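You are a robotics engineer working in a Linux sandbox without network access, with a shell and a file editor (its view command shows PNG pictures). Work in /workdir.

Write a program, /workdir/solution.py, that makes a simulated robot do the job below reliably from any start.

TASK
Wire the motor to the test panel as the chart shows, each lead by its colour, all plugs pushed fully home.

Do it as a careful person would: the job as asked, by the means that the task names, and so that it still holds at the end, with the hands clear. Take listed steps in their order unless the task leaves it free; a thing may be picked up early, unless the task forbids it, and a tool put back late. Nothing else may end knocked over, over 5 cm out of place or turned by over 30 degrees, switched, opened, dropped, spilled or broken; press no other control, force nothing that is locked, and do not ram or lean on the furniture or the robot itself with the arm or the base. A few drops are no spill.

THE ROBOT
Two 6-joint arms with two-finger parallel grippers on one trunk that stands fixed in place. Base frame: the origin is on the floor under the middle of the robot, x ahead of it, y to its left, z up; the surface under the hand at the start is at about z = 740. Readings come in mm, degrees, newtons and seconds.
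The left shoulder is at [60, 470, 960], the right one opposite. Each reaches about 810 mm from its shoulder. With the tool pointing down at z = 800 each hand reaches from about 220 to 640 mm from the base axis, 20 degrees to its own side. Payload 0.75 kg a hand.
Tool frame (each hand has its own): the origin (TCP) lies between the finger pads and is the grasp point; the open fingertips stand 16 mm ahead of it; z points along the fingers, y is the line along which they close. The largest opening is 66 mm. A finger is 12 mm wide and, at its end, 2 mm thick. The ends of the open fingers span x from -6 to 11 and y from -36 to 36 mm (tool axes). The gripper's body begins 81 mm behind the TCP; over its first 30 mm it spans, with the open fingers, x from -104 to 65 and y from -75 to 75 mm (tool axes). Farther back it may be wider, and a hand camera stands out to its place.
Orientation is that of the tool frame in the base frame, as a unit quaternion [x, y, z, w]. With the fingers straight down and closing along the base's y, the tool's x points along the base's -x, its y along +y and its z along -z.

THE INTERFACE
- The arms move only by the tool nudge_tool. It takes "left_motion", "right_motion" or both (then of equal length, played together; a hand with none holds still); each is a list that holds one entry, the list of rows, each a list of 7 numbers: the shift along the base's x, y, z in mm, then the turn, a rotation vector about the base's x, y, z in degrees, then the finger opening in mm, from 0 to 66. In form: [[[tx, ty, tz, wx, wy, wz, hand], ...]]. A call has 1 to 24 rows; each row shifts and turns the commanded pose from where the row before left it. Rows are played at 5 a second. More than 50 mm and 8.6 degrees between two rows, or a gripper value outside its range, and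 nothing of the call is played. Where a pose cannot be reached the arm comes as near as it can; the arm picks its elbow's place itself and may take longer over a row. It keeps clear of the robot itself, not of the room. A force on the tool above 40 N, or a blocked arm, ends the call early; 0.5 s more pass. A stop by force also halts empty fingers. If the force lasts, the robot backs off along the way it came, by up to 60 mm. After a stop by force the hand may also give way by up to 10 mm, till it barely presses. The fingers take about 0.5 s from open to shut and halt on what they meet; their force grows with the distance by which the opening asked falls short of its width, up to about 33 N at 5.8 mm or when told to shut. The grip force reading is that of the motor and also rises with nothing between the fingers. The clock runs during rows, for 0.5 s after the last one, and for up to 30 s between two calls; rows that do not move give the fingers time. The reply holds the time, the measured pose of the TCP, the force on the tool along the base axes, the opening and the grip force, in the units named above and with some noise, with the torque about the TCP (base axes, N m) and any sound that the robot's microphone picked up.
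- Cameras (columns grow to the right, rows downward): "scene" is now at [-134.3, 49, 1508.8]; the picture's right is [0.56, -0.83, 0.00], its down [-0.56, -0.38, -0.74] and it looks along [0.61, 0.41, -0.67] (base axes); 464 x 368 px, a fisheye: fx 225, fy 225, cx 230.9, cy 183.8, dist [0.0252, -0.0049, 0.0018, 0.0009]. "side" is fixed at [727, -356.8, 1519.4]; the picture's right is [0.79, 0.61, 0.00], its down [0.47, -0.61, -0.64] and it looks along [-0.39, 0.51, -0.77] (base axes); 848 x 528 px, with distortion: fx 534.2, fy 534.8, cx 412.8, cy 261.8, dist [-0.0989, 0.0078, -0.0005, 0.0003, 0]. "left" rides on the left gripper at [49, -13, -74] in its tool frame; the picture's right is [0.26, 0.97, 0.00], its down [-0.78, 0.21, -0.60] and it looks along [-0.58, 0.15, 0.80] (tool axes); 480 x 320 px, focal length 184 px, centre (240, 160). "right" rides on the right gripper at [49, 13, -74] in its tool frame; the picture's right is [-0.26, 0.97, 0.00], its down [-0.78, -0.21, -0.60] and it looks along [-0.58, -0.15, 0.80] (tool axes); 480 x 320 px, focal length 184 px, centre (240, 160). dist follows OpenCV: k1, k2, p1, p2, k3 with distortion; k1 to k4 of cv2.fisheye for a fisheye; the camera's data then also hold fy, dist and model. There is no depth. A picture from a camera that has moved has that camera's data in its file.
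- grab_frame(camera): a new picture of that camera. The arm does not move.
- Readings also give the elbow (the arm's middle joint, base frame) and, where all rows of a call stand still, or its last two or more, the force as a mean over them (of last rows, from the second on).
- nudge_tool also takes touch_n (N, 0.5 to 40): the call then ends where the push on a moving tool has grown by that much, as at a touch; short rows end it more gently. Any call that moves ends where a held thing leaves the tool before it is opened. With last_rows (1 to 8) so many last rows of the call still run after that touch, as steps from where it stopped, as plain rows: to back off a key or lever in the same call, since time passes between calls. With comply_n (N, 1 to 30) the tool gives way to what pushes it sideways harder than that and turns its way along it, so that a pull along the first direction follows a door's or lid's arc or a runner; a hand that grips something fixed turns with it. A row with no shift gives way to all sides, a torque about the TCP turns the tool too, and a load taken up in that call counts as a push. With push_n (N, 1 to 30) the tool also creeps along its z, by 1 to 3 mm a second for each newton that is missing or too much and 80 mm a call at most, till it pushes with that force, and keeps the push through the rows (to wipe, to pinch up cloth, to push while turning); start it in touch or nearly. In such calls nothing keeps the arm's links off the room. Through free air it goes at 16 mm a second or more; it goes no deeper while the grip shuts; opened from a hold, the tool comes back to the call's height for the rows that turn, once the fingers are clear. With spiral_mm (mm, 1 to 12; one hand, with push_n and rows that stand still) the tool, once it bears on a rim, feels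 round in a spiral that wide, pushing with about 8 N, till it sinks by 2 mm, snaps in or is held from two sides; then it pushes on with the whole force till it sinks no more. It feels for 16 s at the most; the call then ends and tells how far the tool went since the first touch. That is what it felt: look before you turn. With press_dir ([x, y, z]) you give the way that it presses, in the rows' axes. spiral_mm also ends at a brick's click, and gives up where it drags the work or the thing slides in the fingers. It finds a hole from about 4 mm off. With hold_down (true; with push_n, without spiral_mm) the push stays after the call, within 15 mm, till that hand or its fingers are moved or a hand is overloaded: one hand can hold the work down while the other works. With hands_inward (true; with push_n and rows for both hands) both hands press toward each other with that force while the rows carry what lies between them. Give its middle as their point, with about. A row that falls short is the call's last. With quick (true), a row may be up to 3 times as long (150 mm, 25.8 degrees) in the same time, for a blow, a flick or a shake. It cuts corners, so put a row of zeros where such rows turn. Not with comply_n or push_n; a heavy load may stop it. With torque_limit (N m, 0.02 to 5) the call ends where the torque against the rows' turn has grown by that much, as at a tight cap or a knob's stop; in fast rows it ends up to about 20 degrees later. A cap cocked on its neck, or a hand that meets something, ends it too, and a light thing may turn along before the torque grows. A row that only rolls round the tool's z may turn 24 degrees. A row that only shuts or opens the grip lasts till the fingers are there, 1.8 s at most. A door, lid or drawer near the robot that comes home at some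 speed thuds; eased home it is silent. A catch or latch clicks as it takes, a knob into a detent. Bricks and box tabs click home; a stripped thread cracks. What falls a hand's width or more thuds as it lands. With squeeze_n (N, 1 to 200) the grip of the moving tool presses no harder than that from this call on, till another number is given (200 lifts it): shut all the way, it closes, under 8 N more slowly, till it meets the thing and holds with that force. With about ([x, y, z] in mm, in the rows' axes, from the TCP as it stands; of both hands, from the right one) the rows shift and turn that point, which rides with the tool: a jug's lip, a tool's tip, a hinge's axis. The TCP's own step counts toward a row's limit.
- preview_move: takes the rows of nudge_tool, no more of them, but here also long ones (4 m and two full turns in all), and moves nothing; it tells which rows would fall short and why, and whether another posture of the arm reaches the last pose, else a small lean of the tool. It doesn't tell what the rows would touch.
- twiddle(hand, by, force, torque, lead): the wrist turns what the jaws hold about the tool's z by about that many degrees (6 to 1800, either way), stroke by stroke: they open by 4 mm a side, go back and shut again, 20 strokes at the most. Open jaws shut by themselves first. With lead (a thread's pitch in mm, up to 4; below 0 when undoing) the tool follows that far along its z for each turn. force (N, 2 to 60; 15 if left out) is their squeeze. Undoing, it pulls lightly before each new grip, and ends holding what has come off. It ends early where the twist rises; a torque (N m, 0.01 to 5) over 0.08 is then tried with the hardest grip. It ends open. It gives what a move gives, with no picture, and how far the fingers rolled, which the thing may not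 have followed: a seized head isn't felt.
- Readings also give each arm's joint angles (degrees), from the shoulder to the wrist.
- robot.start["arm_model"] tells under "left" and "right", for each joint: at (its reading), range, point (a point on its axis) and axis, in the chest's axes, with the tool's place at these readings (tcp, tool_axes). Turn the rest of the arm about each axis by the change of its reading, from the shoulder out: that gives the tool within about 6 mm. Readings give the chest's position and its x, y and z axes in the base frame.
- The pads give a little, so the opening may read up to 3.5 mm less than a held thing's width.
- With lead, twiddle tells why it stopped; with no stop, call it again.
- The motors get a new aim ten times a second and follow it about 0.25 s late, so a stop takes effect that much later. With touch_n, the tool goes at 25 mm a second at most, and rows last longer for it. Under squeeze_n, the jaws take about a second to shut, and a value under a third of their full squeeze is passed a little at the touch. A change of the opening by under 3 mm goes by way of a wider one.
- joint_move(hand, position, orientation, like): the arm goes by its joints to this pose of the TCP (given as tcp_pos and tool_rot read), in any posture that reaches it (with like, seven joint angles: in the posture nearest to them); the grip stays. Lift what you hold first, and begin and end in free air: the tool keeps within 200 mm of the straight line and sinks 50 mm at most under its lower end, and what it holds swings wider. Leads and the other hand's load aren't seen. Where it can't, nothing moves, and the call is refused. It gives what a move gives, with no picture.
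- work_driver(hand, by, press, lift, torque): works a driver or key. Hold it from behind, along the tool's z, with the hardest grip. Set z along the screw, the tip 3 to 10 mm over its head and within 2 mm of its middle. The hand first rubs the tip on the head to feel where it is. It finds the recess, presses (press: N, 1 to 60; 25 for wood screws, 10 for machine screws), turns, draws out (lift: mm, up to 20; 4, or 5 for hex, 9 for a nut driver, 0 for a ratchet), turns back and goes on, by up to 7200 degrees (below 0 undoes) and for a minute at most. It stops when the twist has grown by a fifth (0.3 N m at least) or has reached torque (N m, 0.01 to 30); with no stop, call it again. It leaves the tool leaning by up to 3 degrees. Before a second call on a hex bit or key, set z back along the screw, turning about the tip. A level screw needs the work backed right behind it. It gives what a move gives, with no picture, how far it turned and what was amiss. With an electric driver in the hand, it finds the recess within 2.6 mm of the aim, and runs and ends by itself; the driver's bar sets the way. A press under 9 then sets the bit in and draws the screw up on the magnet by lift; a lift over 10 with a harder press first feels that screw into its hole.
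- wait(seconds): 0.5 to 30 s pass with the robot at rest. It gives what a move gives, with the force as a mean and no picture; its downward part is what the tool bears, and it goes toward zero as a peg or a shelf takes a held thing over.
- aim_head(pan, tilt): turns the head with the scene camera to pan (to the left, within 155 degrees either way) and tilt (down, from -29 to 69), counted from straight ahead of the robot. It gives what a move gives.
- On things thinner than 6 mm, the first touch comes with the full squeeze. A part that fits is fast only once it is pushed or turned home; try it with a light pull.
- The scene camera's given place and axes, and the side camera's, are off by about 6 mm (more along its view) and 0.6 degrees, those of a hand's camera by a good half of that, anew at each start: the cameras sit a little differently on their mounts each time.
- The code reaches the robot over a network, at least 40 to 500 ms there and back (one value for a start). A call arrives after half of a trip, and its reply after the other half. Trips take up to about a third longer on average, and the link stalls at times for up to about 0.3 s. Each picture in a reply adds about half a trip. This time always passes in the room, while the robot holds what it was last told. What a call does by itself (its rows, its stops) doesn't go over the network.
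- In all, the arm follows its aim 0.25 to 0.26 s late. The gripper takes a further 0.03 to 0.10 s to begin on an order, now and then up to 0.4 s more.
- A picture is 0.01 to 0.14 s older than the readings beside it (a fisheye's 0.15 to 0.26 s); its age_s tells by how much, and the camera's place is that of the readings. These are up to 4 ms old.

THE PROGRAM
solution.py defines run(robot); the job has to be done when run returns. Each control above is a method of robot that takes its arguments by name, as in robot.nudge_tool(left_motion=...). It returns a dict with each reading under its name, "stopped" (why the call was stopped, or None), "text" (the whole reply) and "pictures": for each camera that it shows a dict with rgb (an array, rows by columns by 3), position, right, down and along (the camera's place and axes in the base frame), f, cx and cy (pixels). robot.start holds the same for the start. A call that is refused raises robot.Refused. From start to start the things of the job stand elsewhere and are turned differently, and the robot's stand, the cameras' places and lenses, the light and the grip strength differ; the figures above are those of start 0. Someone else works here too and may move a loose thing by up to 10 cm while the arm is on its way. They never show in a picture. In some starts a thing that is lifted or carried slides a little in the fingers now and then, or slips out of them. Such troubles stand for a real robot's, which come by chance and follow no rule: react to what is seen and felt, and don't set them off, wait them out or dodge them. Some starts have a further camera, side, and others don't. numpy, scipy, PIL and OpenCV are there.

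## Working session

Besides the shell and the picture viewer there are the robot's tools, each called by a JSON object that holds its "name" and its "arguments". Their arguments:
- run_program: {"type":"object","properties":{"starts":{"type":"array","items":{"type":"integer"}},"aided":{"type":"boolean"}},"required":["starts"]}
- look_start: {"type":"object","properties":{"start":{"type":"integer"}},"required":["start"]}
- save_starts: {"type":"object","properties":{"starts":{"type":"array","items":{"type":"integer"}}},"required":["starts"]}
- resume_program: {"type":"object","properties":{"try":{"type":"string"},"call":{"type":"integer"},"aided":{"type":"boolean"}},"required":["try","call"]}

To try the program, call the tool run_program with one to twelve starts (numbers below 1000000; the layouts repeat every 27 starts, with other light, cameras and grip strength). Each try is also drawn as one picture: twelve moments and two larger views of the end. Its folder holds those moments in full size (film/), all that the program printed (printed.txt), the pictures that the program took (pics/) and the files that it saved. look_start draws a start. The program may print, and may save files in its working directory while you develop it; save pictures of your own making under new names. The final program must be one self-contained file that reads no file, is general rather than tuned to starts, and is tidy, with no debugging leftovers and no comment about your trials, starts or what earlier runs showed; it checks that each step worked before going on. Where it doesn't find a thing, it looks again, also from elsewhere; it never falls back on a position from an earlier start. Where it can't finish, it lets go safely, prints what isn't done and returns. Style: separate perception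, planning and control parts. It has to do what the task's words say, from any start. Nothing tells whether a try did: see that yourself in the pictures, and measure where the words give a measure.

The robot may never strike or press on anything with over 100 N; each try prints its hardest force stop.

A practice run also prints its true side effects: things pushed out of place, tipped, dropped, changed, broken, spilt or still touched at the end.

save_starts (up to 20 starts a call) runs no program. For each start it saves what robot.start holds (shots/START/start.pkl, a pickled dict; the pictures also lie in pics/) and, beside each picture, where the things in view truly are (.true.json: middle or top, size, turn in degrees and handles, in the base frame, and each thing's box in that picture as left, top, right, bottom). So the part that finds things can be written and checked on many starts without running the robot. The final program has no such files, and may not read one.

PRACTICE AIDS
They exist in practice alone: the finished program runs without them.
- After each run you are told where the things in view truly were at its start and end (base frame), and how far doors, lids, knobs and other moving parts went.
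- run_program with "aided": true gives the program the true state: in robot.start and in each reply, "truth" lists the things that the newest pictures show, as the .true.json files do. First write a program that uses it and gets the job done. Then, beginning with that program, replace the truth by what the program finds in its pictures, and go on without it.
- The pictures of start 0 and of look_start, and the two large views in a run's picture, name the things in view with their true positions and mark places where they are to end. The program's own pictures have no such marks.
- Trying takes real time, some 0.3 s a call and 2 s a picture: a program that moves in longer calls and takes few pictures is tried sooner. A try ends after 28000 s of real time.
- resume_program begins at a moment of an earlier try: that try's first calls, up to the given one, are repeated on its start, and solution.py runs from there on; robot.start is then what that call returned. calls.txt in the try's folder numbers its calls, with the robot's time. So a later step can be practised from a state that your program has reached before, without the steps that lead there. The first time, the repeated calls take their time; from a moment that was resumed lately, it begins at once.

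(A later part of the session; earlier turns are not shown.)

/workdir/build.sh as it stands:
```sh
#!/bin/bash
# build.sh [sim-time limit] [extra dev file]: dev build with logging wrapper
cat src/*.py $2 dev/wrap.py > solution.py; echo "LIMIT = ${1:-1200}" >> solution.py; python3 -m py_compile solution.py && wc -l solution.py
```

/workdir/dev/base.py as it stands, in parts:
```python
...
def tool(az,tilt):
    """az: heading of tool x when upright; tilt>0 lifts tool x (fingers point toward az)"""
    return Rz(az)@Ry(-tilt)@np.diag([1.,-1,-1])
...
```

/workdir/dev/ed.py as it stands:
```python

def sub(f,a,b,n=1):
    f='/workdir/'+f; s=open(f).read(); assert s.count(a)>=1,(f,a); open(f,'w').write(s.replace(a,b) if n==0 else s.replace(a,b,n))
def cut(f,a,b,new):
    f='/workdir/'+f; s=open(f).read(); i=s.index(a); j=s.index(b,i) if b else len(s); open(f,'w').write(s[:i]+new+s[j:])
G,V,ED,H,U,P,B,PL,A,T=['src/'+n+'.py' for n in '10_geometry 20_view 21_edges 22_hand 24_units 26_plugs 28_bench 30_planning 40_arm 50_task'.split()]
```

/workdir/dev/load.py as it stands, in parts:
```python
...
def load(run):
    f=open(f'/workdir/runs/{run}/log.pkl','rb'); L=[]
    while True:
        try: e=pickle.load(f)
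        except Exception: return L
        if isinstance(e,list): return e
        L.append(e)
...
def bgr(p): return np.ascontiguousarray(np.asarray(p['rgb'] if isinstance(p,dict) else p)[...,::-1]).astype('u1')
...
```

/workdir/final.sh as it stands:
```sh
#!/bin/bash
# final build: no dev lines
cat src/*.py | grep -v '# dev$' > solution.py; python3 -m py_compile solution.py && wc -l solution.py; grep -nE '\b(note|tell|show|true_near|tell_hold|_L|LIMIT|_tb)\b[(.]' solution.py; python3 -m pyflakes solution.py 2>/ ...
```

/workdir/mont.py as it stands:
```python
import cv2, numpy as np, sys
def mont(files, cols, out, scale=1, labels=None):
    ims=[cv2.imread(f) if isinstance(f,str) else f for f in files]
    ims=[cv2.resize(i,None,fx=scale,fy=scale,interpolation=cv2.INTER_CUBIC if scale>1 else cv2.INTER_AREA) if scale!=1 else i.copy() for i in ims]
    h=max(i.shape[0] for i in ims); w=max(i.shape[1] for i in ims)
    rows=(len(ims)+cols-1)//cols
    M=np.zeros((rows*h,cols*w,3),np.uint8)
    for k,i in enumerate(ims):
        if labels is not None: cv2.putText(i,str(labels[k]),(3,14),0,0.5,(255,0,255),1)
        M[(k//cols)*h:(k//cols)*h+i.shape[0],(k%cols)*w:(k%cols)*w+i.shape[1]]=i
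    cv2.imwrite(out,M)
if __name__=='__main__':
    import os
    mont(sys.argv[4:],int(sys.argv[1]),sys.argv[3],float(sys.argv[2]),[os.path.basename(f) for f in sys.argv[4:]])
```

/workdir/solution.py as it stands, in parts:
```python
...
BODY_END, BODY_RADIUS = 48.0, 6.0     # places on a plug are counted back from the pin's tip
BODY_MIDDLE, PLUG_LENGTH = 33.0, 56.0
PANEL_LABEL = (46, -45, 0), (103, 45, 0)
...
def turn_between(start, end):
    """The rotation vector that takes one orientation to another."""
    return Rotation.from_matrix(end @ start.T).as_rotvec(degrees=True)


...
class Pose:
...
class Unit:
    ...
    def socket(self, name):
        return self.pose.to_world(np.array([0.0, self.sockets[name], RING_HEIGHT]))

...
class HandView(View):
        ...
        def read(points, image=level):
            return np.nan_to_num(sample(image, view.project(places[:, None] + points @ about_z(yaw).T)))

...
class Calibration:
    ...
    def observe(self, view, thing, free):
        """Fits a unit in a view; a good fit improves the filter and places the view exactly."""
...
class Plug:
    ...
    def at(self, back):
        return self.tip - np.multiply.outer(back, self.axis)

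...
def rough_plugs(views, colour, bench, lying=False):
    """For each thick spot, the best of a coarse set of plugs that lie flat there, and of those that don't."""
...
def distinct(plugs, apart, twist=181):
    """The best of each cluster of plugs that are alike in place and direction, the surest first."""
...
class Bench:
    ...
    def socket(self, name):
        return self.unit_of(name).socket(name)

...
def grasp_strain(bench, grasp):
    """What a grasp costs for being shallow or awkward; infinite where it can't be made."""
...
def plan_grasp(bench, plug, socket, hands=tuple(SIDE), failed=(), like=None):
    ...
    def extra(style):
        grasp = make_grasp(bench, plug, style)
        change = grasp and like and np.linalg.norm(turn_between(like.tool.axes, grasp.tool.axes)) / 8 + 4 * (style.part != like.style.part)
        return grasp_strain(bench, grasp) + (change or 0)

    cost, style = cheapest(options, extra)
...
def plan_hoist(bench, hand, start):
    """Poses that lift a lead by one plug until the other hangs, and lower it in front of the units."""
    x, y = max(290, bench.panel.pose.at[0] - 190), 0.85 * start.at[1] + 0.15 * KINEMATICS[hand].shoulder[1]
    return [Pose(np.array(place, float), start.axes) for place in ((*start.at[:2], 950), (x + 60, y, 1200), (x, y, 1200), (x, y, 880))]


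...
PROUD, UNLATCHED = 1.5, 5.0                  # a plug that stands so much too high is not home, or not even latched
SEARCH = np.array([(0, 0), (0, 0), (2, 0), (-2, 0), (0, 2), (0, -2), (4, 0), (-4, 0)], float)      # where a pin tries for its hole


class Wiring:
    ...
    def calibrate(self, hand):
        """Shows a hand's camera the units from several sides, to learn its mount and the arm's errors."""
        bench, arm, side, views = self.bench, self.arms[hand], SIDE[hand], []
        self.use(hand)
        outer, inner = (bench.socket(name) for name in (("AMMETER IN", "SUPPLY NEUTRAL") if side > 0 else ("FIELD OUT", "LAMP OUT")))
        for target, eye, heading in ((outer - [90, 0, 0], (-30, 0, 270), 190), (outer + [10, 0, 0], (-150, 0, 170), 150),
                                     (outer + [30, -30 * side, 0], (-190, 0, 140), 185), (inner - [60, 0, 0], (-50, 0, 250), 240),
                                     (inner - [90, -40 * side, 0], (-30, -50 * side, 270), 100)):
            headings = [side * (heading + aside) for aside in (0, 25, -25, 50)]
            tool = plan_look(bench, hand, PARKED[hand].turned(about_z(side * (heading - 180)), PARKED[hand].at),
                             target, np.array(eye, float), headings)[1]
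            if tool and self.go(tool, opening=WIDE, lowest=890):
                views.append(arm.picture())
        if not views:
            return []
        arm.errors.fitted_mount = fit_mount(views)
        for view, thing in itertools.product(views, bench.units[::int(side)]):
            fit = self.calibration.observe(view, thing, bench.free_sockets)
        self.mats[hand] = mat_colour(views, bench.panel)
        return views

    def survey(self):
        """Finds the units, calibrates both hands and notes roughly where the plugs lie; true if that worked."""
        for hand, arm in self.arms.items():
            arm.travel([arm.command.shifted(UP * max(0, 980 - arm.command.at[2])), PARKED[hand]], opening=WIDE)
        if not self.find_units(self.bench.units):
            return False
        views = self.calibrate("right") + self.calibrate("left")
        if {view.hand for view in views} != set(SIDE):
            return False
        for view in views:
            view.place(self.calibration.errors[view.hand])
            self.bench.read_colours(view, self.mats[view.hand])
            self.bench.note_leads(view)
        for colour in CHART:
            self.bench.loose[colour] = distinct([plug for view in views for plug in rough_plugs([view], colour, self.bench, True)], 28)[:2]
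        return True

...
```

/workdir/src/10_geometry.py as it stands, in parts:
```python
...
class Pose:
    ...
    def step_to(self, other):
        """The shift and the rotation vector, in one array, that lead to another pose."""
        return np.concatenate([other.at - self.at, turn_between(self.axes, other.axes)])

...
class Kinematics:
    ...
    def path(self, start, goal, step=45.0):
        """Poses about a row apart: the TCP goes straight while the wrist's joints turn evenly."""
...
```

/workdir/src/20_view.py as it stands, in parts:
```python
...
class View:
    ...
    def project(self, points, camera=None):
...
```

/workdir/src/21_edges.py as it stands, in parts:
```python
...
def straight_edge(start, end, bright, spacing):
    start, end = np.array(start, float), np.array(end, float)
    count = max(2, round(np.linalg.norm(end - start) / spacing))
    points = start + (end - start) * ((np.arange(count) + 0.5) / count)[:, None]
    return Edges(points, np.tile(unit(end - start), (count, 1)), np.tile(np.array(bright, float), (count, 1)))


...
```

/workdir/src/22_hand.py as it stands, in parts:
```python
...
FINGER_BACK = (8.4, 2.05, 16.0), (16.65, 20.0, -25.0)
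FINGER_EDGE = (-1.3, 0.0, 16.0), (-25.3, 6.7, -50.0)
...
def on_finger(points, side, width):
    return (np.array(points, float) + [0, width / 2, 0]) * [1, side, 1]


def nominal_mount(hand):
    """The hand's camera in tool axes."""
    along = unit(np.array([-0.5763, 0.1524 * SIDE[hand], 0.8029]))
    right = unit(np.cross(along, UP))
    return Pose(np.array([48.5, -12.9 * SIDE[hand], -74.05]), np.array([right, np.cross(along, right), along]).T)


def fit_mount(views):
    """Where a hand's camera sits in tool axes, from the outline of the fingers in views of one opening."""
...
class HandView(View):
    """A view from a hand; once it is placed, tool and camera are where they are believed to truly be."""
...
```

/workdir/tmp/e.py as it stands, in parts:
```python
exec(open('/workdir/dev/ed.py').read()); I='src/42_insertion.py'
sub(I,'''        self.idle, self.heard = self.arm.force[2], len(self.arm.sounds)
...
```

```bash
cd /workdir && python3 - <<'E'
exec(open('dev/ed.py').read())
sub(G,'BODY_MIDDLE, PLUG_LENGTH = 33.0, 56.0','BODY_MIDDLE = 33.0')
cut(T,'            fit = self.calibration.observe(view, thing, bench.free_sockets)','        self.mats[hand] = mat','''            self.calibration.observe(view, thing, bench.free_sockets)
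''')
sub(PL,'''        change = grasp and like and np.linalg.norm(turn_between(like.tool.axes, grasp.tool.axes)) / 8 + 4 * (style.part != like.style.part)
        return grasp_strain(bench, grasp) + (change or 0)
''','''        cost = grasp_strain(bench, grasp)
        if grasp and like:
            cost += np.linalg.norm(turn_between(like.tool.axes, grasp.tool.axes)) / 8 + 4 * (style.part != like.style.part)
        return cost
''')
sub(PL,'''    return [Pose(np.array(place, float), start.axes) for place in ((*start.at[:2], 950), (x + 60, y, 1200), (x, y, 1200), (x, y, 880))]
''','''    places = (*start.at[:2], 950), (x + 60, y, 1200), (x, y, 1200), (x, y, 880)
    return [Pose(np.array(place, float), start.axes) for place in places]
''')
sub(T,'''SEARCH = np.array([(0, 0), (0, 0), (2, 0), (-2, 0), (0, 2), (0, -2), (4, 0), (-4, 0)], float)      # where a pin tries for its hole
''','''# Where a pin tries for its hole, one place after the other.
SEARCH = np.array([(0, 0), (0, 0), (2, 0), (-2, 0), (0, 2), (0, -2), (4, 0), (-4, 0)], float)
''')
sub(T,'''            self.bench.loose[colour] = distinct([plug for view in views for plug in rough_plugs([view], colour, self.bench, True)], 28)[:2]
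''','''            plugs = [plug for view in views for plug in rough_plugs([view], colour, self.bench, lying=True)]
            self.bench.loose[colour] = distinct(plugs, 28)[:2]
''')
sub(T,'''        outer, inner = (bench.socket(name) for name in (("AMMETER IN", "SUPPLY NEUTRAL") if side > 0 else ("FIELD OUT", "LAMP OUT")))
''','''        outer, inner = map(bench.socket, ("AMMETER IN", "SUPPLY NEUTRAL") if side > 0 else ("FIELD OUT", "LAMP OUT"))
''')
E
./build.sh 1500 && timeout 550 python3 dev/smoke.py 012_start1 150 2>&1 | tail -3 | cut -c1-200; echo; ./final.sh; sed -n '/^def run/,$p' solution.py; mkdir -p bak/s024; cp src/* solution.py bak/s024/
```

```text
2150 solution.py
Not done: no yellow plug is in AMMETER OUT; no black plug is in SUPPLY NEUTRAL; no yellow plug is in LAMP IN; no blue plug is in LAMP OUT; no black plug is in ROTOR OUT; no green plug is in ROTOR IN; 
FAILED green@132 PRESS AMMET@144 REGRIP @151 wall 37 cpu 38

2042 solution.py
def run(robot):
    wiring = Wiring(robot)
    wiring.wire()
    print("Not done: " + "; ".join(wiring.undone()) + "." if wiring.undone() else "All ten plugs are home.")
```

{"name": "run_program", "arguments": {"starts": [270011,270012,270013,270014,270015,270016,270017,270018,270019,270020,270021,270022]}}

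```text
start 270011: the program ran to its end; ended at 665 s after 405 calls; force stops 0; side effects: none; picture: runs/024_start270011/film.png
truly, at the start (base frame, mm): red test lead middle [462.0, 275.0, 743.0]; red plug middle [440.0, 365.0, 746.0], turned 179.0 degrees; red plug middle [484.0, 365.0, 746.0], turned 3.0 degrees; yellow test lead middle [414.0, 200.0, 742.0]; yellow plug middle [345.0, 318.0, 746.0], turned -160.0 degrees; yellow plug middle [386.0, 334.0, 746.0], turned 22.0 degrees; blue test lead middle [363.0, -11.0, 744.0]; blue plug middle [316.0, 103.0, 746.0], turned 7.0 degrees; blue plug middle [360.0, 108.0, 746.0], turned -173.0 degrees; green test lead middle [451.0, 4.0, 743.0]; green plug middle [411.0, -68.0, 746.0], turned -13.0 degrees; green plug middle [454.0, -78.0, 746.0], turned 166.0 degrees; black test lead middle [346.0, 19.0, 742.0]; black plug middle [293.0, -87.0, 746.0], turned -173.0 degrees; black plug middle [337.0, -81.0, 746.0], turned -177.0 degrees; rewound motor middle [624.0, -122.0, 785.0], turned -78.0 degrees
truly, at the end (base frame, mm): red test lead middle [570.0, 340.0, 866.0]; red plug middle [560.0, 405.0, 795.0], turned 19.0 degrees; red plug middle [560.0, 275.0, 795.0], turned 8.0 degrees; yellow test lead middle [548.0, 263.0, 824.0]; yellow plug middle [560.0, 100.0, 795.0], turned -21.0 degrees; yellow plug middle [560.0, 455.0, 795.0], turned -156.0 degrees; blue test lead middle [598.0, -77.0, 850.0]; blue plug middle [595.0, -199.0, 795.0], turned 138.0 degrees; blue plug middle [560.0, 50.0, 795.0], turned -147.0 degrees; green test lead middle [611.0, -146.0, 834.0]; green plug middle [585.0, -156.0, 795.0], turned -175.0 degrees; green plug middle [575.0, -107.0,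 795.0], turned -178.0 degrees; black test lead middle [560.0, 60.0, 812.0]; black plug middle [566.0, -64.0, 795.0], turned -175.0 degrees; black plug middle [560.0, 225.0, 795.0], turned -129.0 degrees; green work sock middle [503.0, -451.0, 743.0], its own corners (two of the hem, then the upper outer ends) [[319.0, -398.0, 746.0], [500.0, -540.0, 742.0], [705.0, -447.0, 744.0], [669.0, -376.0, 747.0]], the middle of its top edge [476.0, -437.0, 743.0], 100% lying open
All ten plugs are home.

start 270012: the program ran to its end; ended at 647 s after 414 calls; force stops 0; side effects: none; picture: runs/024_start270012/film.png
truly, at the start (base frame, mm): red test lead middle [360.0, 305.0, 743.0]; red plug middle [311.0, 384.0, 746.0], turned -163.0 degrees; red plug middle [353.0, 398.0, 746.0], turned 21.0 degrees; yellow test lead middle [365.0, 170.0, 742.0]; yellow plug middle [265.0, 264.0, 746.0], turned -144.0 degrees; yellow plug middle [300.0, 291.0, 746.0], turned 38.0 degrees; blue test lead middle [286.0, -66.0, 742.0]; blue plug middle [337.0, 44.0, 746.0], turned 147.0 degrees; blue plug middle [374.0, 20.0, 746.0], turned 144.0 degrees; green test lead middle [405.0, -61.0, 743.0]; green plug middle [362.0, -130.0, 746.0], turned -18.0 degrees; green plug middle [403.0, -144.0, 746.0], turned 160.0 degrees; black test lead middle [222.0, -28.0, 743.0]; black plug middle [257.0, -150.0, 749.0], turned -55.0 degrees; rewound motor middle [525.0, -171.0, 785.0], turned -102.0 degrees
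truly, at the end (base frame, mm): red test lead middle [476.0, 291.0, 863.0]; red plug middle [460.0, 355.0, 795.0], turned 8.0 degrees; red plug middle [460.0, 225.0, 795.0], turned -20.0 degrees; yellow test lead middle [448.0, 209.0, 824.0]; yellow plug middle [460.0, 50.0, 795.0], turned -18.0 degrees; yellow plug middle [460.0, 405.0, 795.0], turned 173.0 degrees; blue test lead middle [434.0, -116.0, 833.0]; blue plug middle [460.0, 0.0, 795.0], turned -19.0 degrees; blue plug middle [467.0, -229.0, 796.0], turned -58.0 degrees; green test lead middle [512.0, -177.0, 841.0]; green plug middle [486.0, -137.0, 795.0], turned -165.0 degrees; green plug middle [476.0, -186.0, 795.0], turned -124.0 degrees; black test lead middle [460.0, 41.0, 825.0]; black plug middle [496.0, -94.0, 795.0], turned 131.0 degrees; black plug middle [460.0, 175.0, 795.0], turned -102.0 degrees; green work sock middle [403.0, -501.0, 743.0], its own corners (two of the hem, then the upper outer ends) [[219.0, -448.0, 746.0], [400.0, -590.0, 742.0], [605.0, -497.0, 744.0], [569.0, -426.0, 747.0]], the middle of its top edge [377.0, -486.0, 743.0], 100% lying open
All ten plugs are home.

start 270013: the program ran to its end; ended at 745 s after 433 calls; force stops 0; side effects: none; picture: runs/024_start270013/film.png
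truly, at the start (base frame, mm): red test lead middle [326.0, 238.0, 743.0]; red plug middle [308.0, 329.0, 746.0], turned 177.0 degrees; red plug middle [352.0, 327.0, 746.0], turned 2.0 degrees; yellow test lead middle [326.0, 371.0, 742.0]; yellow plug middle [351.0, 462.0, 746.0], turned -159.0 degrees; yellow plug middle [392.0, 478.0, 746.0], turned 23.0 degrees; blue test lead middle [259.0, -24.0, 743.0]; blue plug middle [305.0, 91.0, 746.0], turned -135.0 degrees; blue plug middle [341.0, 65.0, 746.0], turned 101.0 degrees; green test lead middle [398.0, -38.0, 743.0]; green plug middle [343.0, -99.0, 746.0], turned -26.0 degrees; green plug middle [382.0, -119.0, 746.0], turned 153.0 degrees; black test lead middle [254.0, -28.0, 744.0]; black plug middle [262.0, -155.0, 746.0], turned -18.0 degrees; rewound motor middle [498.0, -115.0, 785.0], turned -95.0 degrees; wiring chart middle [748.0, 91.0, 873.0], turned -89.0 degrees
truly, at the end (base frame, mm): red test lead middle [478.0, 339.0, 860.0]; red plug middle [460.0, 275.0, 795.0], turned -7.0 degrees; red plug middle [460.0, 405.0, 795.0], turned 174.0 degrees; yellow test lead middle [449.0, 269.0, 838.0]; yellow plug middle [460.0, 100.0, 795.0], turned -35.0 degrees; yellow plug middle [460.0, 455.0, 795.0], turned -49.0 degrees; blue test lead middle [448.0, -54.0, 826.0]; blue plug middle [460.0, 50.0, 795.0], turned 3.0 degrees; blue plug middle [447.0, -179.0, 795.0], turned -4.0 degrees; green test lead middle [479.0, -117.0, 856.0]; green plug middle [451.0, -135.0, 795.0], turned 162.0 degrees; green plug middle [455.0, -86.0, 795.0], turned 164.0 degrees; black test lead middle [469.0, 64.0, 830.0]; black plug middle [459.0, -42.0, 795.0], turned 131.0 degrees; black plug middle [460.0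, 225.0, 795.0], turned -38.0 degrees; green work sock middle [403.0, -451.0, 743.0], its own corners (two of the hem, then the upper outer ends) [[219.0, -398.0, 746.0], [400.0, -540.0, 742.0], [605.0, -447.0, 744.0], [569.0, -376.0, 747.0]], the middle of its top edge [377.0, -436.0, 743.0], 100% lying open
All ten plugs are home.

start 270014: the program ran to its end; ended at 893 s after 469 calls; force stops 0; side effects: none; picture: runs/024_start270014/film.png
truly, at the start (base frame, mm): red test lead middle [490.0, 101.0, 743.0]; red plug middle [428.0, 170.0, 746.0], turned -153.0 degrees; red plug middle [466.0, 191.0, 746.0], turned 35.0 degrees; yellow test lead middle [386.0, 169.0, 742.0]; yellow plug middle [421.0, 298.0, 746.0], turned 160.0 degrees; yellow plug middle [463.0, 285.0, 746.0], turned -17.0 degrees; blue test lead middle [501.0, -154.0, 761.0]; blue plug middle [486.0, -38.0, 746.0], turned 178.0 degrees; blue plug middle [529.0, -39.0, 746.0], turned 0.0 degrees; green test lead middle [447.0, -170.0, 744.0]; green plug middle [397.0, -236.0, 746.0], turned 159.0 degrees; green plug middle [437.0, -252.0, 746.0], turned 159.0 degrees; black test lead middle [435.0, -250.0, 742.0]; black plug middle [368.0, -364.0, 746.0], turned 159.0 degrees; black plug middle [409.0, -380.0, 746.0], turned -18.0 degrees; rewound motor middle [591.0, -254.0, 785.0], turned -86.0 degrees
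truly, at the end (base frame, mm): red test lead middle [562.0, 176.0, 817.0]; red plug middle [560.0, 125.0, 795.0], turned -27.0 degrees; red plug middle [560.0, 255.0, 795.0], turned -103.0 degrees; yellow test lead middle [553.0, 113.0, 828.0]; yellow plug middle [560.0, -50.0, 795.0], turned -38.0 degrees; yellow plug middle [560.0, 305.0, 795.0], turned 152.0 degrees; blue test lead middle [548.0, -191.0, 831.0]; blue plug middle [560.0, -100.0, 795.0], turned -4.0 degrees; blue plug middle [551.0, -326.0, 795.0], turned -18.0 degrees; green test lead middle [579.0, -248.0, 842.0]; green plug middle [544.0, -232.0, 795.0], turned 175.0 degrees; green plug middle [548.0, -282.0, 795.0], turned -44.0 degrees; black test lead middle [553.0, -84.0, 826.0]; black plug middle [541.0, -188.0, 795.0], turned -169.0 degrees; black plug middle [560.0, 74.0, 795.0], turned -169.0 degrees; green work sock middle [503.0, -601.0, 743.0], its own corners (two of the hem, then the upper outer ends) [[319.0, -548.0, 746.0], [500.0, -690.0, 742.0], [705.0, -597.0, 744.0], [669.0, -526.0, 747.0]], the middle of its top edge [476.0, -587.0, 743.0], 100% lying open
All ten plugs are home.

start 270015: the program ran to its end; ended at 663 s after 456 calls; force stops 0; side effects: none; picture: runs/024_start270015/film.png
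truly, at the start (base frame, mm): red test lead middle [399.0, 299.0, 743.0]; red plug middle [415.0, 391.0, 746.0], turned 152.0 degrees; red plug middle [455.0, 373.0, 746.0], turned 147.0 degrees; yellow test lead middle [270.0, 175.0, 737.0]; yellow plug middle [298.0, 309.0, 746.0], turned -22.0 degrees; yellow plug middle [338.0, 292.0, 746.0], turned -22.0 degrees; blue test lead middle [459.0, 13.0, 742.0]; blue plug middle [384.0, 109.0, 746.0], turned -152.0 degrees; blue plug middle [422.0, 130.0, 746.0], turned -155.0 degrees; green test lead middle [460.0, -118.0, 743.0]; green plug middle [440.0, -199.0, 746.0], turned 2.0 degrees; green plug middle [484.0, -198.0, 746.0], turned -179.0 degrees; black test lead middle [277.0, -14.0, 740.0]; black plug middle [327.0, -136.0, 746.0], turned -148.0 degrees; black plug middle [364.0, -113.0, 746.0], turned -148.0 degrees; rewound motor middle [603.0, -190.0, 785.0], turned -107.0 degrees
truly, at the end (base frame, mm): red test lead middle [593.0, 287.0, 857.0]; red plug middle [560.0, 355.0, 795.0], turned -31.0 degrees; red plug middle [560.0, 225.0, 795.0], turned -120.0 degrees; yellow test lead middle [554.0, 210.0, 828.0]; yellow plug middle [560.0, 50.0, 795.0], turned 13.0 degrees; yellow plug middle [560.0, 405.0, 795.0], turned -152.0 degrees; blue test lead middle [566.0, -127.0, 821.0]; blue plug middle [560.0, 0.0, 795.0], turned 7.0 degrees; blue plug middle [540.0, -242.0, 795.0], turned -163.0 degrees; green test lead middle [584.0, -176.0, 860.0]; green plug middle [553.0, -200.0, 795.0], turned 166.0 degrees; green plug middle [567.0, -153.0, 795.0], turned -173.0 degrees; black test lead middle [567.0, 37.0, 821.0]; black plug middle [580.0, -110.0, 795.0], turned 153.0 degrees; black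 plug middle [560.0, 175.0, 795.0], turned -39.0 degrees; green work sock middle [503.0, -501.0, 743.0], its own corners (two of the hem, then the upper outer ends) [[319.0, -448.0, 746.0], [500.0, -590.0, 742.0], [705.0, -497.0, 744.0], [669.0, -426.0, 747.0]], the middle of its top edge [476.0, -487.0, 743.0], 100% lying open
All ten plugs are home.

start 270016: the program ran to its end; ended at 794 s after 432 calls; force stops 0; side effects: none; picture: runs/024_start270016/film.png
truly, at the start (base frame, mm): red test lead middle [378.0, 210.0, 743.0]; red plug middle [418.0, 293.0, 746.0], turned 137.0 degrees; red plug middle [453.0, 266.0, 746.0], turned -48.0 degrees; yellow test lead middle [425.0, 255.0, 745.0]; yellow plug middle [360.0, 374.0, 746.0], turned -178.0 degrees; yellow plug middle [402.0, 388.0, 746.0], turned -163.0 degrees; blue test lead middle [385.0, -128.0, 748.0]; blue plug middle [411.0, 11.0, 746.0], turned -18.0 degrees; blue plug middle [466.0, -57.0, 749.0], turned -23.0 degrees; green test lead middle [430.0, -257.0, 743.0]; green plug middle [406.0, -337.0, 746.0], turned -1.0 degrees; green plug middle [450.0, -338.0, 746.0], turned 178.0 degrees; black test lead middle [428.0, -54.0, 742.0]; black plug middle [346.0, -169.0, 746.0], turned 157.0 degrees; black plug middle [399.0, -174.0, 746.0], turned 150.0 degrees; rewound motor middle [608.0, -212.0, 785.0], turned -104.0 degrees
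truly, at the end (base frame, mm): red test lead middle [552.0, 219.0, 815.0]; red plug middle [560.0, 175.0, 795.0], turned -9.0 degrees; red plug middle [560.0, 305.0, 795.0], turned 149.0 degrees; yellow test lead middle [568.0, 163.0, 838.0]; yellow plug middle [560.0, 355.0, 795.0], turned 117.0 degrees; yellow plug middle [560.0, 0.0, 795.0], turned -32.0 degrees; blue test lead middle [555.0, -164.0, 878.0]; blue plug middle [560.0, -50.0, 795.0], turned 11.0 degrees; blue plug middle [547.0, -268.0, 795.0], turned -61.0 degrees; green test lead middle [596.0, -203.0, 843.0]; green plug middle [558.0, -225.0, 795.0], turned -173.0 degrees; green plug middle [570.0, -177.0, 795.0], turned 177.0 degrees; black test lead middle [579.0, -7.0, 837.0]; black plug middle [581.0, -134.0, 795.0], turned 161.0 degrees; black plug middle [560.0, 125.0, 795.0], turned -114.0 degrees; green work sock middle [503.0, -551.0, 743.0], its own corners (two of the hem, then the upper outer ends) [[319.0, -498.0, 746.0], [500.0, -640.0, 742.0], [705.0, -547.0, 744.0], [669.0, -476.0, 747.0]], the middle of its top edge [477.0, -536.0, 743.0], 100% lying open
All ten plugs are home.

start 270017: the program ran to its end; ended at 1240 s after 746 calls; force stops 0; side effects: none; picture: runs/024_start270017/film.png
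truly, at the start (base frame, mm): red test lead middle [410.0, 168.0, 743.0]; red plug middle [429.0, 259.0, 746.0], turned 149.0 degrees; red plug middle [469.0, 240.0, 746.0], turned 147.0 degrees; yellow test lead middle [337.0, 69.0, 744.0]; yellow plug middle [313.0, 191.0, 746.0], turned -179.0 degrees; yellow plug middle [357.0, 192.0, 746.0], turned -178.0 degrees; blue test lead middle [400.0, -121.0, 742.0]; blue plug middle [328.0, -23.0, 746.0], turned 38.0 degrees; blue plug middle [367.0, -3.0, 746.0], turned 26.0 degrees; green test lead middle [455.0, -196.0, 744.0]; green plug middle [417.0, -270.0, 746.0], turned -19.0 degrees; green plug middle [460.0, -279.0, 746.0], turned -12.0 degrees; black test lead middle [355.0, -250.0, 742.0]; black plug middle [324.0, -378.0, 746.0], turned 176.0 degrees; black plug middle [368.0, -381.0, 746.0], turned -1.0 degrees; rewound motor middle [581.0, -263.0, 785.0], turned -94.0 degrees
truly, at the end (base frame, mm): red test lead middle [547.0, 191.0, 819.0]; red plug middle [560.0, 255.0, 795.0], turned 0.0 degrees; yellow test lead middle [562.0, 129.0, 805.0]; yellow plug middle [560.0, -50.0, 795.0], turned -40.0 degrees; yellow plug middle [560.0, 305.0, 795.0], turned -97.0 degrees; blue test lead middle [547.0, -214.0, 824.0]; blue plug middle [560.0, -100.0, 795.0], turned -15.0 degrees; blue plug middle [531.0, -329.0, 795.0], turned -180.0 degrees; green test lead middle [563.0, -276.0, 848.0]; green plug middle [534.0, -285.0, 795.0], turned -171.0 degrees; green plug middle [538.0, -235.0, 795.0], turned -159.0 degrees; black test lead middle [554.0, -63.0, 812.0]; black plug middle [540.0, -191.0, 795.0], turned 166.0 degrees; black plug middle [560.0, 75.0, 795.0], turned -6.0 degrees; green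 work sock middle [503.0, -601.0, 743.0], its own corners (two of the hem, then the upper outer ends) [[319.0, -548.0, 746.0], [500.0, -690.0, 742.0], [705.0, -597.0, 744.0], [669.0, -526.0, 747.0]], the middle of its top edge [476.0, -587.0, 743.0], 100% lying open; green work sock middle [502.0, -746.0, 743.0], its own corners (two of the hem, then the upper outer ends) [[320.0, -687.0, 746.0], [496.0, -835.0, 742.0], [704.0, -749.0, 744.0], [670.0, -677.0, 747.0]], the middle of its top edge [476.0, -731.0, 743.0], 100% lying open
All ten plugs are home.

start 270018: the program ran to its end; ended at 688 s after 454 calls; force stops 0; side effects: none; picture: runs/024_start270018/film.png
truly, at the start (base frame, mm): red test lead middle [527.0, 35.0, 743.0]; red plug middle [465.0, 105.0, 746.0], turned -154.0 degrees; red plug middle [504.0, 125.0, 746.0], turned 34.0 degrees; yellow test lead middle [419.0, 113.0, 742.0]; yellow plug middle [422.0, 247.0, 746.0], turned 175.0 degrees; yellow plug middle [466.0, 244.0, 746.0], turned -3.0 degrees; blue test lead middle [476.0, -196.0, 742.0]; blue plug middle [524.0, -84.0, 746.0], turned 146.0 degrees; blue plug middle [561.0, -108.0, 746.0], turned 143.0 degrees; green test lead middle [538.0, -308.0, 743.0]; green plug middle [497.0, -380.0, 746.0], turned -14.0 degrees; green plug middle [539.0, -391.0, 746.0], turned 165.0 degrees; black test lead middle [394.0, -184.0, 742.0]; black plug middle [356.0, -311.0, 746.0], turned 173.0 degrees; black plug middle [399.0, -316.0, 746.0], turned -6.0 degrees; rewound motor middle [659.0, -326.0, 785.0], turned -78.0 degrees
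truly, at the end (base frame, mm): red test lead middle [615.0, 134.0, 865.0]; red plug middle [610.0, 75.0, 795.0], turned -11.0 degrees; red plug middle [610.0, 205.0, 795.0], turned -132.0 degrees; yellow test lead middle [592.0, 63.0, 829.0]; yellow plug middle [610.0, -100.0, 795.0], turned -8.0 degrees; yellow plug middle [610.0, 255.0, 795.0], turned 150.0 degrees; blue test lead middle [646.0, -275.0, 860.0]; blue plug middle [629.0, -403.0, 795.0], turned 70.0 degrees; blue plug middle [610.0, -150.0, 795.0], turned -20.0 degrees; green test lead middle [649.0, -329.0, 855.0]; green plug middle [610.0, -311.0, 795.0], turned -147.0 degrees; green plug middle [620.0, -360.0, 795.0], turned -124.0 degrees; black test lead middle [626.0, -121.0, 849.0]; black plug middle [601.0, -268.0, 795.0], turned -176.0 degrees; black plug middle [610.0, 25.0, 795.0], turned -142.0 degrees; green work sock middle [553.0, -651.0, 743.0], its own corners (two of the hem, then the upper outer ends) [[369.0, -598.0, 746.0], [550.0, -740.0, 742.0], [755.0, -647.0, 744.0], [719.0, -576.0, 747.0]], the middle of its top edge [527.0, -636.0, 743.0], 100% lying open
All ten plugs are home.

start 270019: the program ran to its end; ended at 640 s after 421 calls; force stops 0; side effects: none; picture: runs/024_start270019/film.png
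truly, at the start (base frame, mm): red test lead middle [417.0, 146.0, 743.0]; red plug middle [389.0, 223.0, 746.0], turned -167.0 degrees; red plug middle [431.0, 233.0, 746.0], turned -169.0 degrees; yellow test lead middle [338.0, 171.0, 742.0]; yellow plug middle [277.0, 287.0, 746.0], turned -150.0 degrees; yellow plug middle [315.0, 309.0, 746.0], turned 31.0 degrees; blue test lead middle [356.0, -8.0, 744.0]; blue plug middle [418.0, 98.0, 746.0], turned 141.0 degrees; blue plug middle [450.0, 69.0, 746.0], turned 147.0 degrees; green test lead middle [366.0, -233.0, 743.0]; green plug middle [376.0, -316.0, 746.0], turned 25.0 degrees; green plug middle [416.0, -298.0, 746.0], turned -156.0 degrees; black test lead middle [319.0, -79.0, 744.0]; black plug middle [285.0, -203.0, 746.0], turned -178.0 degrees; black plug middle [329.0, -214.0, 746.0], turned 171.0 degrees; rewound motor middle [558.0, -299.0, 785.0], turned -109.0 degrees
truly, at the end (base frame, mm): red test lead middle [505.0, 161.0, 832.0]; red plug middle [510.0, 255.0, 795.0], turned 13.0 degrees; red plug middle [510.0, 125.0, 795.0], turned -18.0 degrees; yellow test lead middle [500.0, 113.0, 823.0]; yellow plug middle [510.0, -50.0, 795.0], turned -31.0 degrees; yellow plug middle [510.0, 305.0, 795.0], turned -98.0 degrees; blue test lead middle [512.0, -227.0, 823.0]; blue plug middle [493.0, -349.0, 795.0], turned -17.0 degrees; blue plug middle [510.0, -100.0, 795.0], turned -81.0 degrees; green test lead middle [550.0, -293.0, 838.0]; green plug middle [524.0, -260.0, 795.0], turned 179.0 degrees; green plug middle [508.0, -307.0, 795.0], turned -106.0 degrees; black test lead middle [508.0, -95.0, 825.0]; black plug middle [539.0, -219.0, 795.0], turned 145.0 degrees; black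 plug middle [510.0, 75.0, 795.0], turned 83.0 degrees; green work sock middle [453.0, -601.0, 743.0], its own corners (two of the hem, then the upper outer ends) [[269.0, -548.0, 746.0], [450.0, -690.0, 742.0], [655.0, -597.0, 744.0], [619.0, -526.0, 747.0]], the middle of its top edge [426.0, -586.0, 743.0], 100% lying open
All ten plugs are home.

start 270020: the program ran to its end; ended at 774 s after 437 calls; force stops 0; side effects: none; picture: runs/024_start270020/film.png
truly, at the start (base frame, mm): red test lead middle [392.0, 76.0, 744.0]; red plug middle [394.0, 164.0, 746.0], turned 168.0 degrees; red plug middle [415.0, 167.0, 746.0], turned 176.0 degrees; yellow test lead middle [344.0, 61.0, 743.0]; yellow plug middle [268.0, 178.0, 746.0], turned 23.0 degrees; yellow plug middle [311.0, 191.0, 746.0], turned 24.0 degrees; blue test lead middle [390.0, -210.0, 742.0]; blue plug middle [347.0, -96.0, 746.0], turned -170.0 degrees; blue plug middle [390.0, -88.0, 746.0], turned -174.0 degrees; green test lead middle [362.0, -142.0, 747.0]; green plug middle [342.0, -221.0, 746.0], turned 1.0 degrees; green plug middle [386.0, -221.0, 746.0], turned 1.0 degrees; black test lead middle [299.0, -238.0, 742.0]; black plug middle [255.0, -361.0, 746.0], turned 166.0 degrees; black plug middle [298.0, -371.0, 746.0], turned -13.0 degrees; rewound motor middle [575.0, -253.0, 785.0], turned -97.0 degrees
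truly, at the end (base frame, mm): red test lead middle [516.0, 172.0, 818.0]; red plug middle [510.0, 125.0, 795.0], turned -27.0 degrees; red plug middle [510.0, 255.0, 795.0], turned -126.0 degrees; yellow test lead middle [508.0, 122.0, 817.0]; yellow plug middle [510.0, 305.0, 795.0], turned 172.0 degrees; yellow plug middle [510.0, -50.0, 795.0], turned -23.0 degrees; blue test lead middle [537.0, -219.0, 842.0]; blue plug middle [510.0, -100.0, 795.0], turned -27.0 degrees; blue plug middle [521.0, -315.0, 795.0], turned -74.0 degrees; green test lead middle [564.0, -254.0, 838.0]; green plug middle [533.0, -222.0, 795.0], turned 176.0 degrees; green plug middle [527.0, -272.0, 795.0], turned -108.0 degrees; black test lead middle [523.0, -57.0, 813.0]; black plug middle [539.0, -178.0, 795.0], turned 179.0 degrees; black plug middle [510.0, 75.0, 795.0], turned 0.0 degrees; green work sock middle [453.0, -601.0, 743.0], its own corners (two of the hem, then the upper outer ends) [[269.0, -548.0, 746.0], [450.0, -690.0, 742.0], [655.0, -597.0, 744.0], [619.0, -526.0, 747.0]], the middle of its top edge [427.0, -586.0, 743.0], 100% lying open
All ten plugs are home.

start 270021: the program ran to its end; ended at 559 s after 378 calls; force stops 0; side effects: none; picture: runs/024_start270021/film.png
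truly, at the start (base frame, mm): red test lead middle [406.0, 250.0, 743.0]; red plug middle [418.0, 342.0, 746.0], turned 158.0 degrees; red plug middle [459.0, 327.0, 746.0], turned -15.0 degrees; yellow test lead middle [325.0, 224.0, 742.0]; yellow plug middle [279.0, 353.0, 746.0], turned -171.0 degrees; yellow plug middle [322.0, 361.0, 746.0], turned 11.0 degrees; blue test lead middle [433.0, 5.0, 742.0]; blue plug middle [378.0, 115.0, 746.0], turned -164.0 degrees; blue plug middle [421.0, 127.0, 746.0], turned -167.0 degrees; green test lead middle [414.0, -211.0, 743.0]; green plug middle [389.0, -290.0, 746.0], turned -2.0 degrees; green plug middle [432.0, -292.0, 746.0], turned 177.0 degrees; black test lead middle [273.0, -172.0, 742.0]; black plug middle [256.0, -303.0, 746.0], turned -178.0 degrees; black plug middle [300.0, -302.0, 746.0], turned 3.0 degrees; rewound motor middle [550.0, -212.0, 785.0], turned -81.0 degrees
truly, at the end (base frame, mm): red test lead middle [541.0, 238.0, 868.0]; red plug middle [510.0, 175.0, 795.0], turned 5.0 degrees; red plug middle [510.0, 305.0, 795.0], turned -8.0 degrees; yellow test lead middle [498.0, 161.0, 823.0]; yellow plug middle [510.0, 0.0, 795.0], turned -33.0 degrees; yellow plug middle [510.0, 355.0, 795.0], turned 170.0 degrees; blue test lead middle [503.0, -180.0, 818.0]; blue plug middle [510.0, -50.0, 795.0], turned -25.0 degrees; blue plug middle [516.0, -287.0, 795.0], turned -146.0 degrees; green test lead middle [537.0, -207.0, 855.0]; green plug middle [501.0, -194.0, 795.0], turned -163.0 degrees; green plug middle [509.0, -244.0, 795.0], turned -148.0 degrees; black test lead middle [523.0, 6.0, 819.0]; black plug middle [494.0, -151.0, 795.0], turned -171.0 degrees; black plug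 middle [510.0, 125.0, 795.0], turned 48.0 degrees; rewound motor middle [550.0, -212.0, 785.0], turned -81.0 degrees
All ten plugs are home.

start 270022: the program ran to its end; ended at 761 s after 461 calls; force stops 0; side effects: none; picture: runs/024_start270022/film.png
truly, at the start (base frame, mm): red test lead middle [341.0, 281.0, 743.0]; red plug middle [330.0, 373.0, 746.0], turned 172.0 degrees; red plug middle [374.0, 368.0, 746.0], turned -1.0 degrees; yellow test lead middle [271.0, 151.0, 742.0]; yellow plug middle [238.0, 283.0, 746.0], turned -176.0 degrees; yellow plug middle [282.0, 288.0, 746.0], turned 3.0 degrees; blue test lead middle [310.0, 41.0, 743.0]; blue plug middle [357.0, 149.0, 746.0], turned 147.0 degrees; blue plug middle [393.0, 136.0, 746.0], turned 144.0 degrees; green test lead middle [304.0, -92.0, 743.0]; green plug middle [311.0, -174.0, 746.0], turned 19.0 degrees; green plug middle [352.0, -159.0, 746.0], turned -162.0 degrees; black test lead middle [293.0, -151.0, 746.0]; black plug middle [225.0, -263.0, 746.0], turned 161.0 degrees; black plug middle [267.0, -277.0, 746.0], turned -18.0 degrees; rewound motor middle [494.0, -175.0, 785.0], turned -81.0 degrees
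truly, at the end (base frame, mm): red test lead middle [454.0, 273.0, 814.0]; red plug middle [460.0, 225.0, 795.0], turned -18.0 degrees; red plug middle [460.0, 355.0, 795.0], turned -174.0 degrees; yellow test lead middle [456.0, 212.0, 816.0]; yellow plug middle [460.0, 50.0, 795.0], turned -9.0 degrees; yellow plug middle [460.0, 405.0, 795.0], turned -166.0 degrees; blue test lead middle [501.0, -128.0, 850.0]; blue plug middle [460.0, -250.0, 795.0], turned 121.0 degrees; blue plug middle [460.0, 0.0, 795.0], turned -11.0 degrees; green test lead middle [478.0, -183.0, 847.0]; green plug middle [445.0, -157.0, 795.0], turned -137.0 degrees; green plug middle [453.0, -207.0, 795.0], turned -33.0 degrees; black test lead middle [462.0, 24.0, 821.0]; black plug middle [460.0, 175.0, 795.0], turned 163.0 degrees; black plug middle [438.0, -114.0, 795.0], turned 150.0 degrees; green work sock middle [403.0, -501.0, 743.0], its own corners (two of the hem, then the upper outer ends) [[219.0, -448.0, 746.0], [400.0, -590.0, 742.0], [605.0, -497.0, 744.0], [569.0, -426.0, 747.0]], the middle of its top edge [377.0, -486.0, 743.0], 100% lying open
All ten plugs are home.
```

```bash
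cd /workdir && d=runs/024_start270017; ls $d/pics/*.png | wc -l; head -c 600 $d/calls.txt; python3 - <<'E'
import glob,cv2,numpy as np,os
F=sorted(glob.glob('/workdir/runs/024_start270017/pics/*.png'),key=lambda f:int(os.path.basename(f).split('_')[0]))
F=[f for f in F if 'left' in f or 'right' in f][12:]
ims=[]
for f in F:
    im=cv2.resize(cv2.imread(f)[10:200,120:360],None,fx=.52,fy=.52,interpolation=cv2.INTER_AREA); cv2.putText(im,os.path.basename(f)[:5],(2,10),0,.4,(255,0,255)); ims.append(im)
ims+=[0*ims[0]]*(-len(ims)%14)
cv2.imwrite('/workdir/tmp/a.png',np.vstack([np.hstack(ims[i:i+14]) for i in range(0,len(ims),14)]))
E
```

```text
162
1 3.0 s nudge_tool
2 5.2 s nudge_tool
3 6.4 s aim_head
4 6.5 s grab_frame
5 8.7 s nudge_tool
6 8.7 s grab_frame
7 11.0 s nudge_tool
8 11.0 s grab_frame
9 12.7 s nudge_tool
10 12.7 s grab_frame
11 15.5 s nudge_tool
12 15.5 s grab_frame
13 19.8 s nudge_tool
14 19.8 s grab_frame
15 25.1 s nudge_tool
16 27.1 s nudge_tool
17 27.2 s grab_frame
18 29.5 s nudge_tool
19 29.5 s grab_frame
20 31.1 s nudge_tool
21 31.2 s grab_frame
22 33.9 s nudge_tool
23 33.9 s grab_frame
24 38.2 s nudge_tool
25 38.2 s grab_frame
26 42.2 s nudge_tool
27 42.2 s grab_frame
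28 45.6 s nudge_tool
29 47.6 s nudge_tool
30 47.7 
```

View /workdir/tmp/a.png

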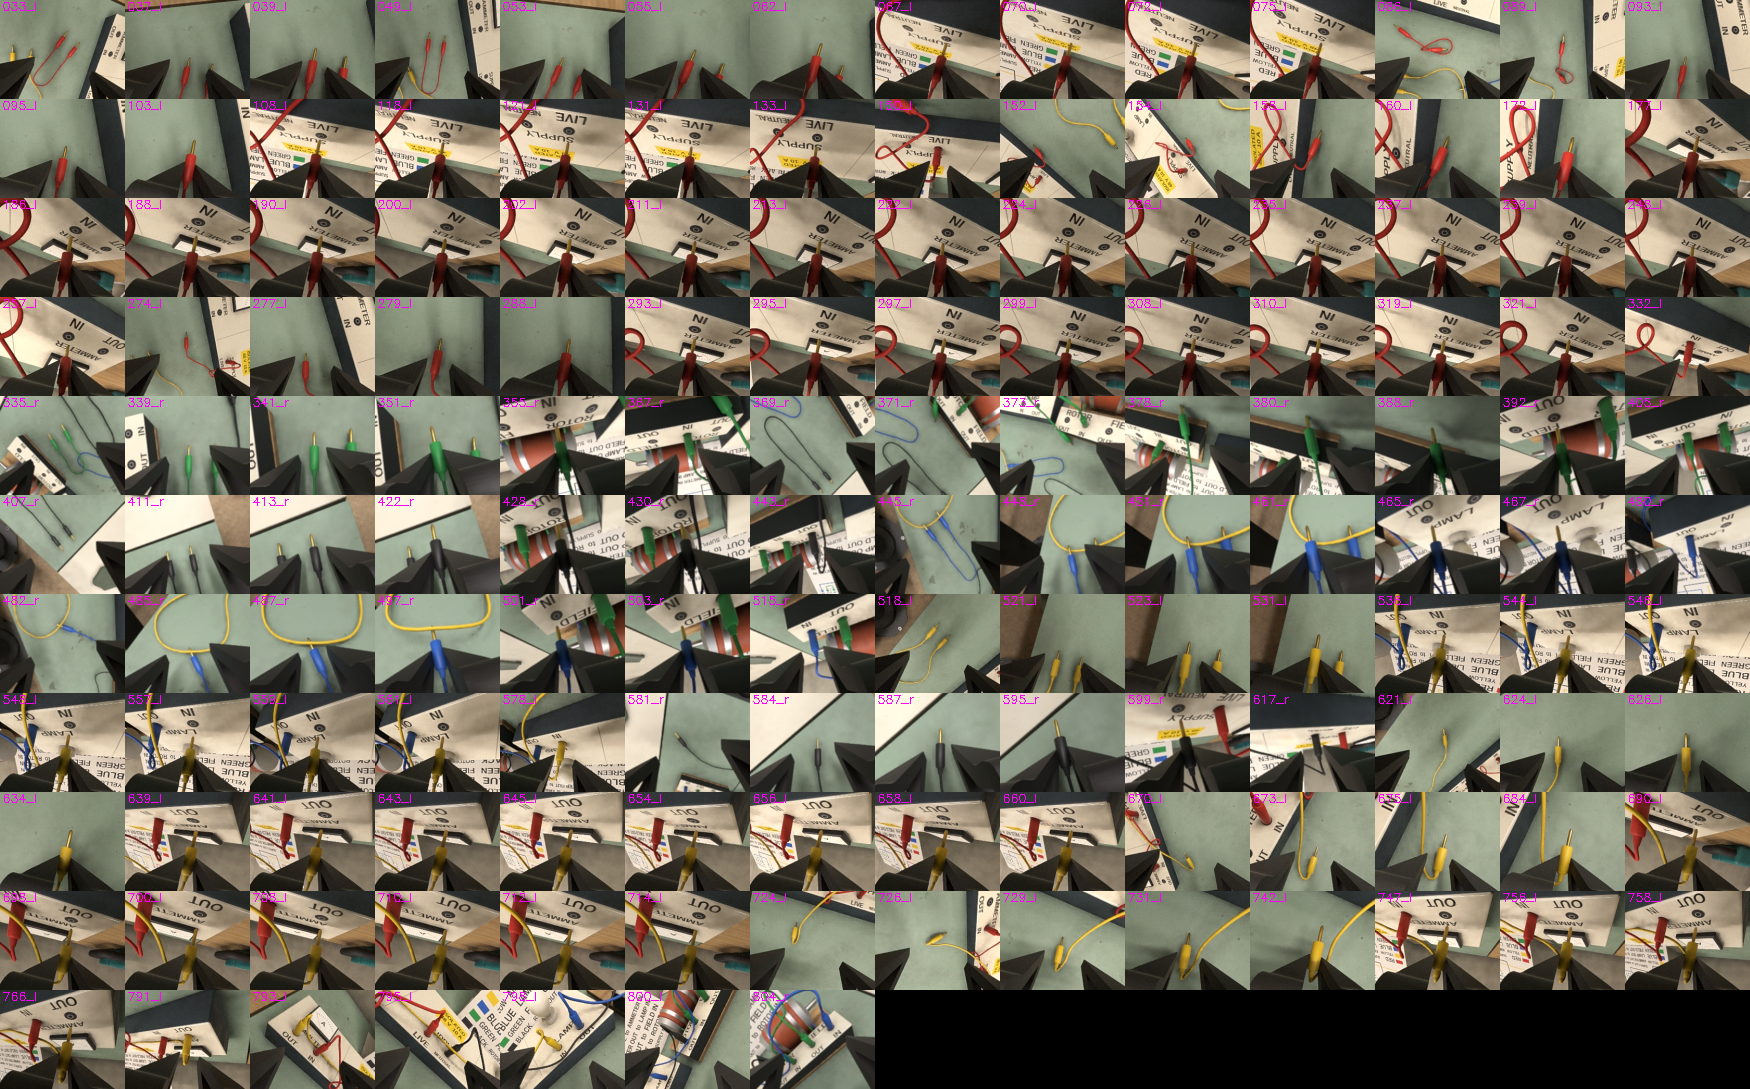

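```bash
cd /workdir && ls runs/024_start270017/pics | head -36 | tr '\n' ' '; cat runs/024_start270017/pics/033_left.json; cat > dev/t72.py <<'E'
exec(open('/workdir/dev/load.py').read())
import os
def pics(run,hand):
    F=sorted(glob.glob(f'/workdir/runs/{run}/pics/*_{hand}.png'),key=lambda f:int(os.path.basename(f).split('_')[0]))
    return {int(os.path.basename(f).split('_')[0]):f for f in F}
def hv(f,hand,w):
    j=json.load(open(f[:-3]+'json')); j=j.get('camera',j) if isinstance(j.get('camera'),dict) else j
    return HandView(dict(j,rgb=cv2.imread(f)[...,::-1]),hand,w)
if __name__=='__main__':
  P=pics('024_start270017','left'); V=[hv(P[n],'left',66) for n in list(P)[1:6]]; m=fit_mount(V); print(list(P)[1:6],nominal_mount('left').step_to(m)); ims=[]
  for W in (V,[hv(P[n],'left',10.5) for n in (177,)]):
    im=cv2.resize(bgr(255*(np.mean([v.rgb for v in W],axis=0)/255)**.6),None,fx=2,fy=2,interpolation=cv2.INTER_CUBIC)
    for side in (1,-1):
        for line, bright, last in ((FINGER_BACK, (1, side, 1), 11), (FINGER_EDGE, (0, -side, 0), 22)):
            e=straight_edge(*on_finger(line, side, W[0].width), bright, 3.0)[0:last]
            for u in (V[0].project(e.points,m)+.5)*2-.5: cv2.circle(im,tuple(np.round(u).astype(int)),1,(255,0,255),-1)
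    ims.append(im[40:540,130:830])
  cv2.imwrite('/workdir/tmp/a.png',np.hstack(ims))
E
python3 dev/t72.py
```

```text
000_left.json 000_left.png 000_right.json 000_right.png 000_scene.json 000_scene.png 000_side.json 000_side.png 005_scene.json 005_scene.png 007_right.json 007_right.png 009_right.json 009_right.png 012_right.json 012_right.png 014_right.json 014_right.png 017_right.json 017_right.png 021_left.json 021_left.png 023_left.json 023_left.png 026_left.json 026_left.png 028_left.json 028_left.png 031_left.json 031_left.png 033_left.json 033_left.png 037_left.json 037_left.png 039_left.json 039_left.png {"position": [378.3, 240.6, 1004.2], "right": [0.9359, 0.2878, 0.2032], "down": [0.1907, -0.8988, 0.3948], "along": [0.2963, -0.3307, -0.896], "f": 184.0, "cx": 240.0, "cy": 160.0, "age_s": 0.046}[21, 23, 26, 28, 31] [ 8.47 -3.33 -3.55 -0.26 -0.04  0.12]
```

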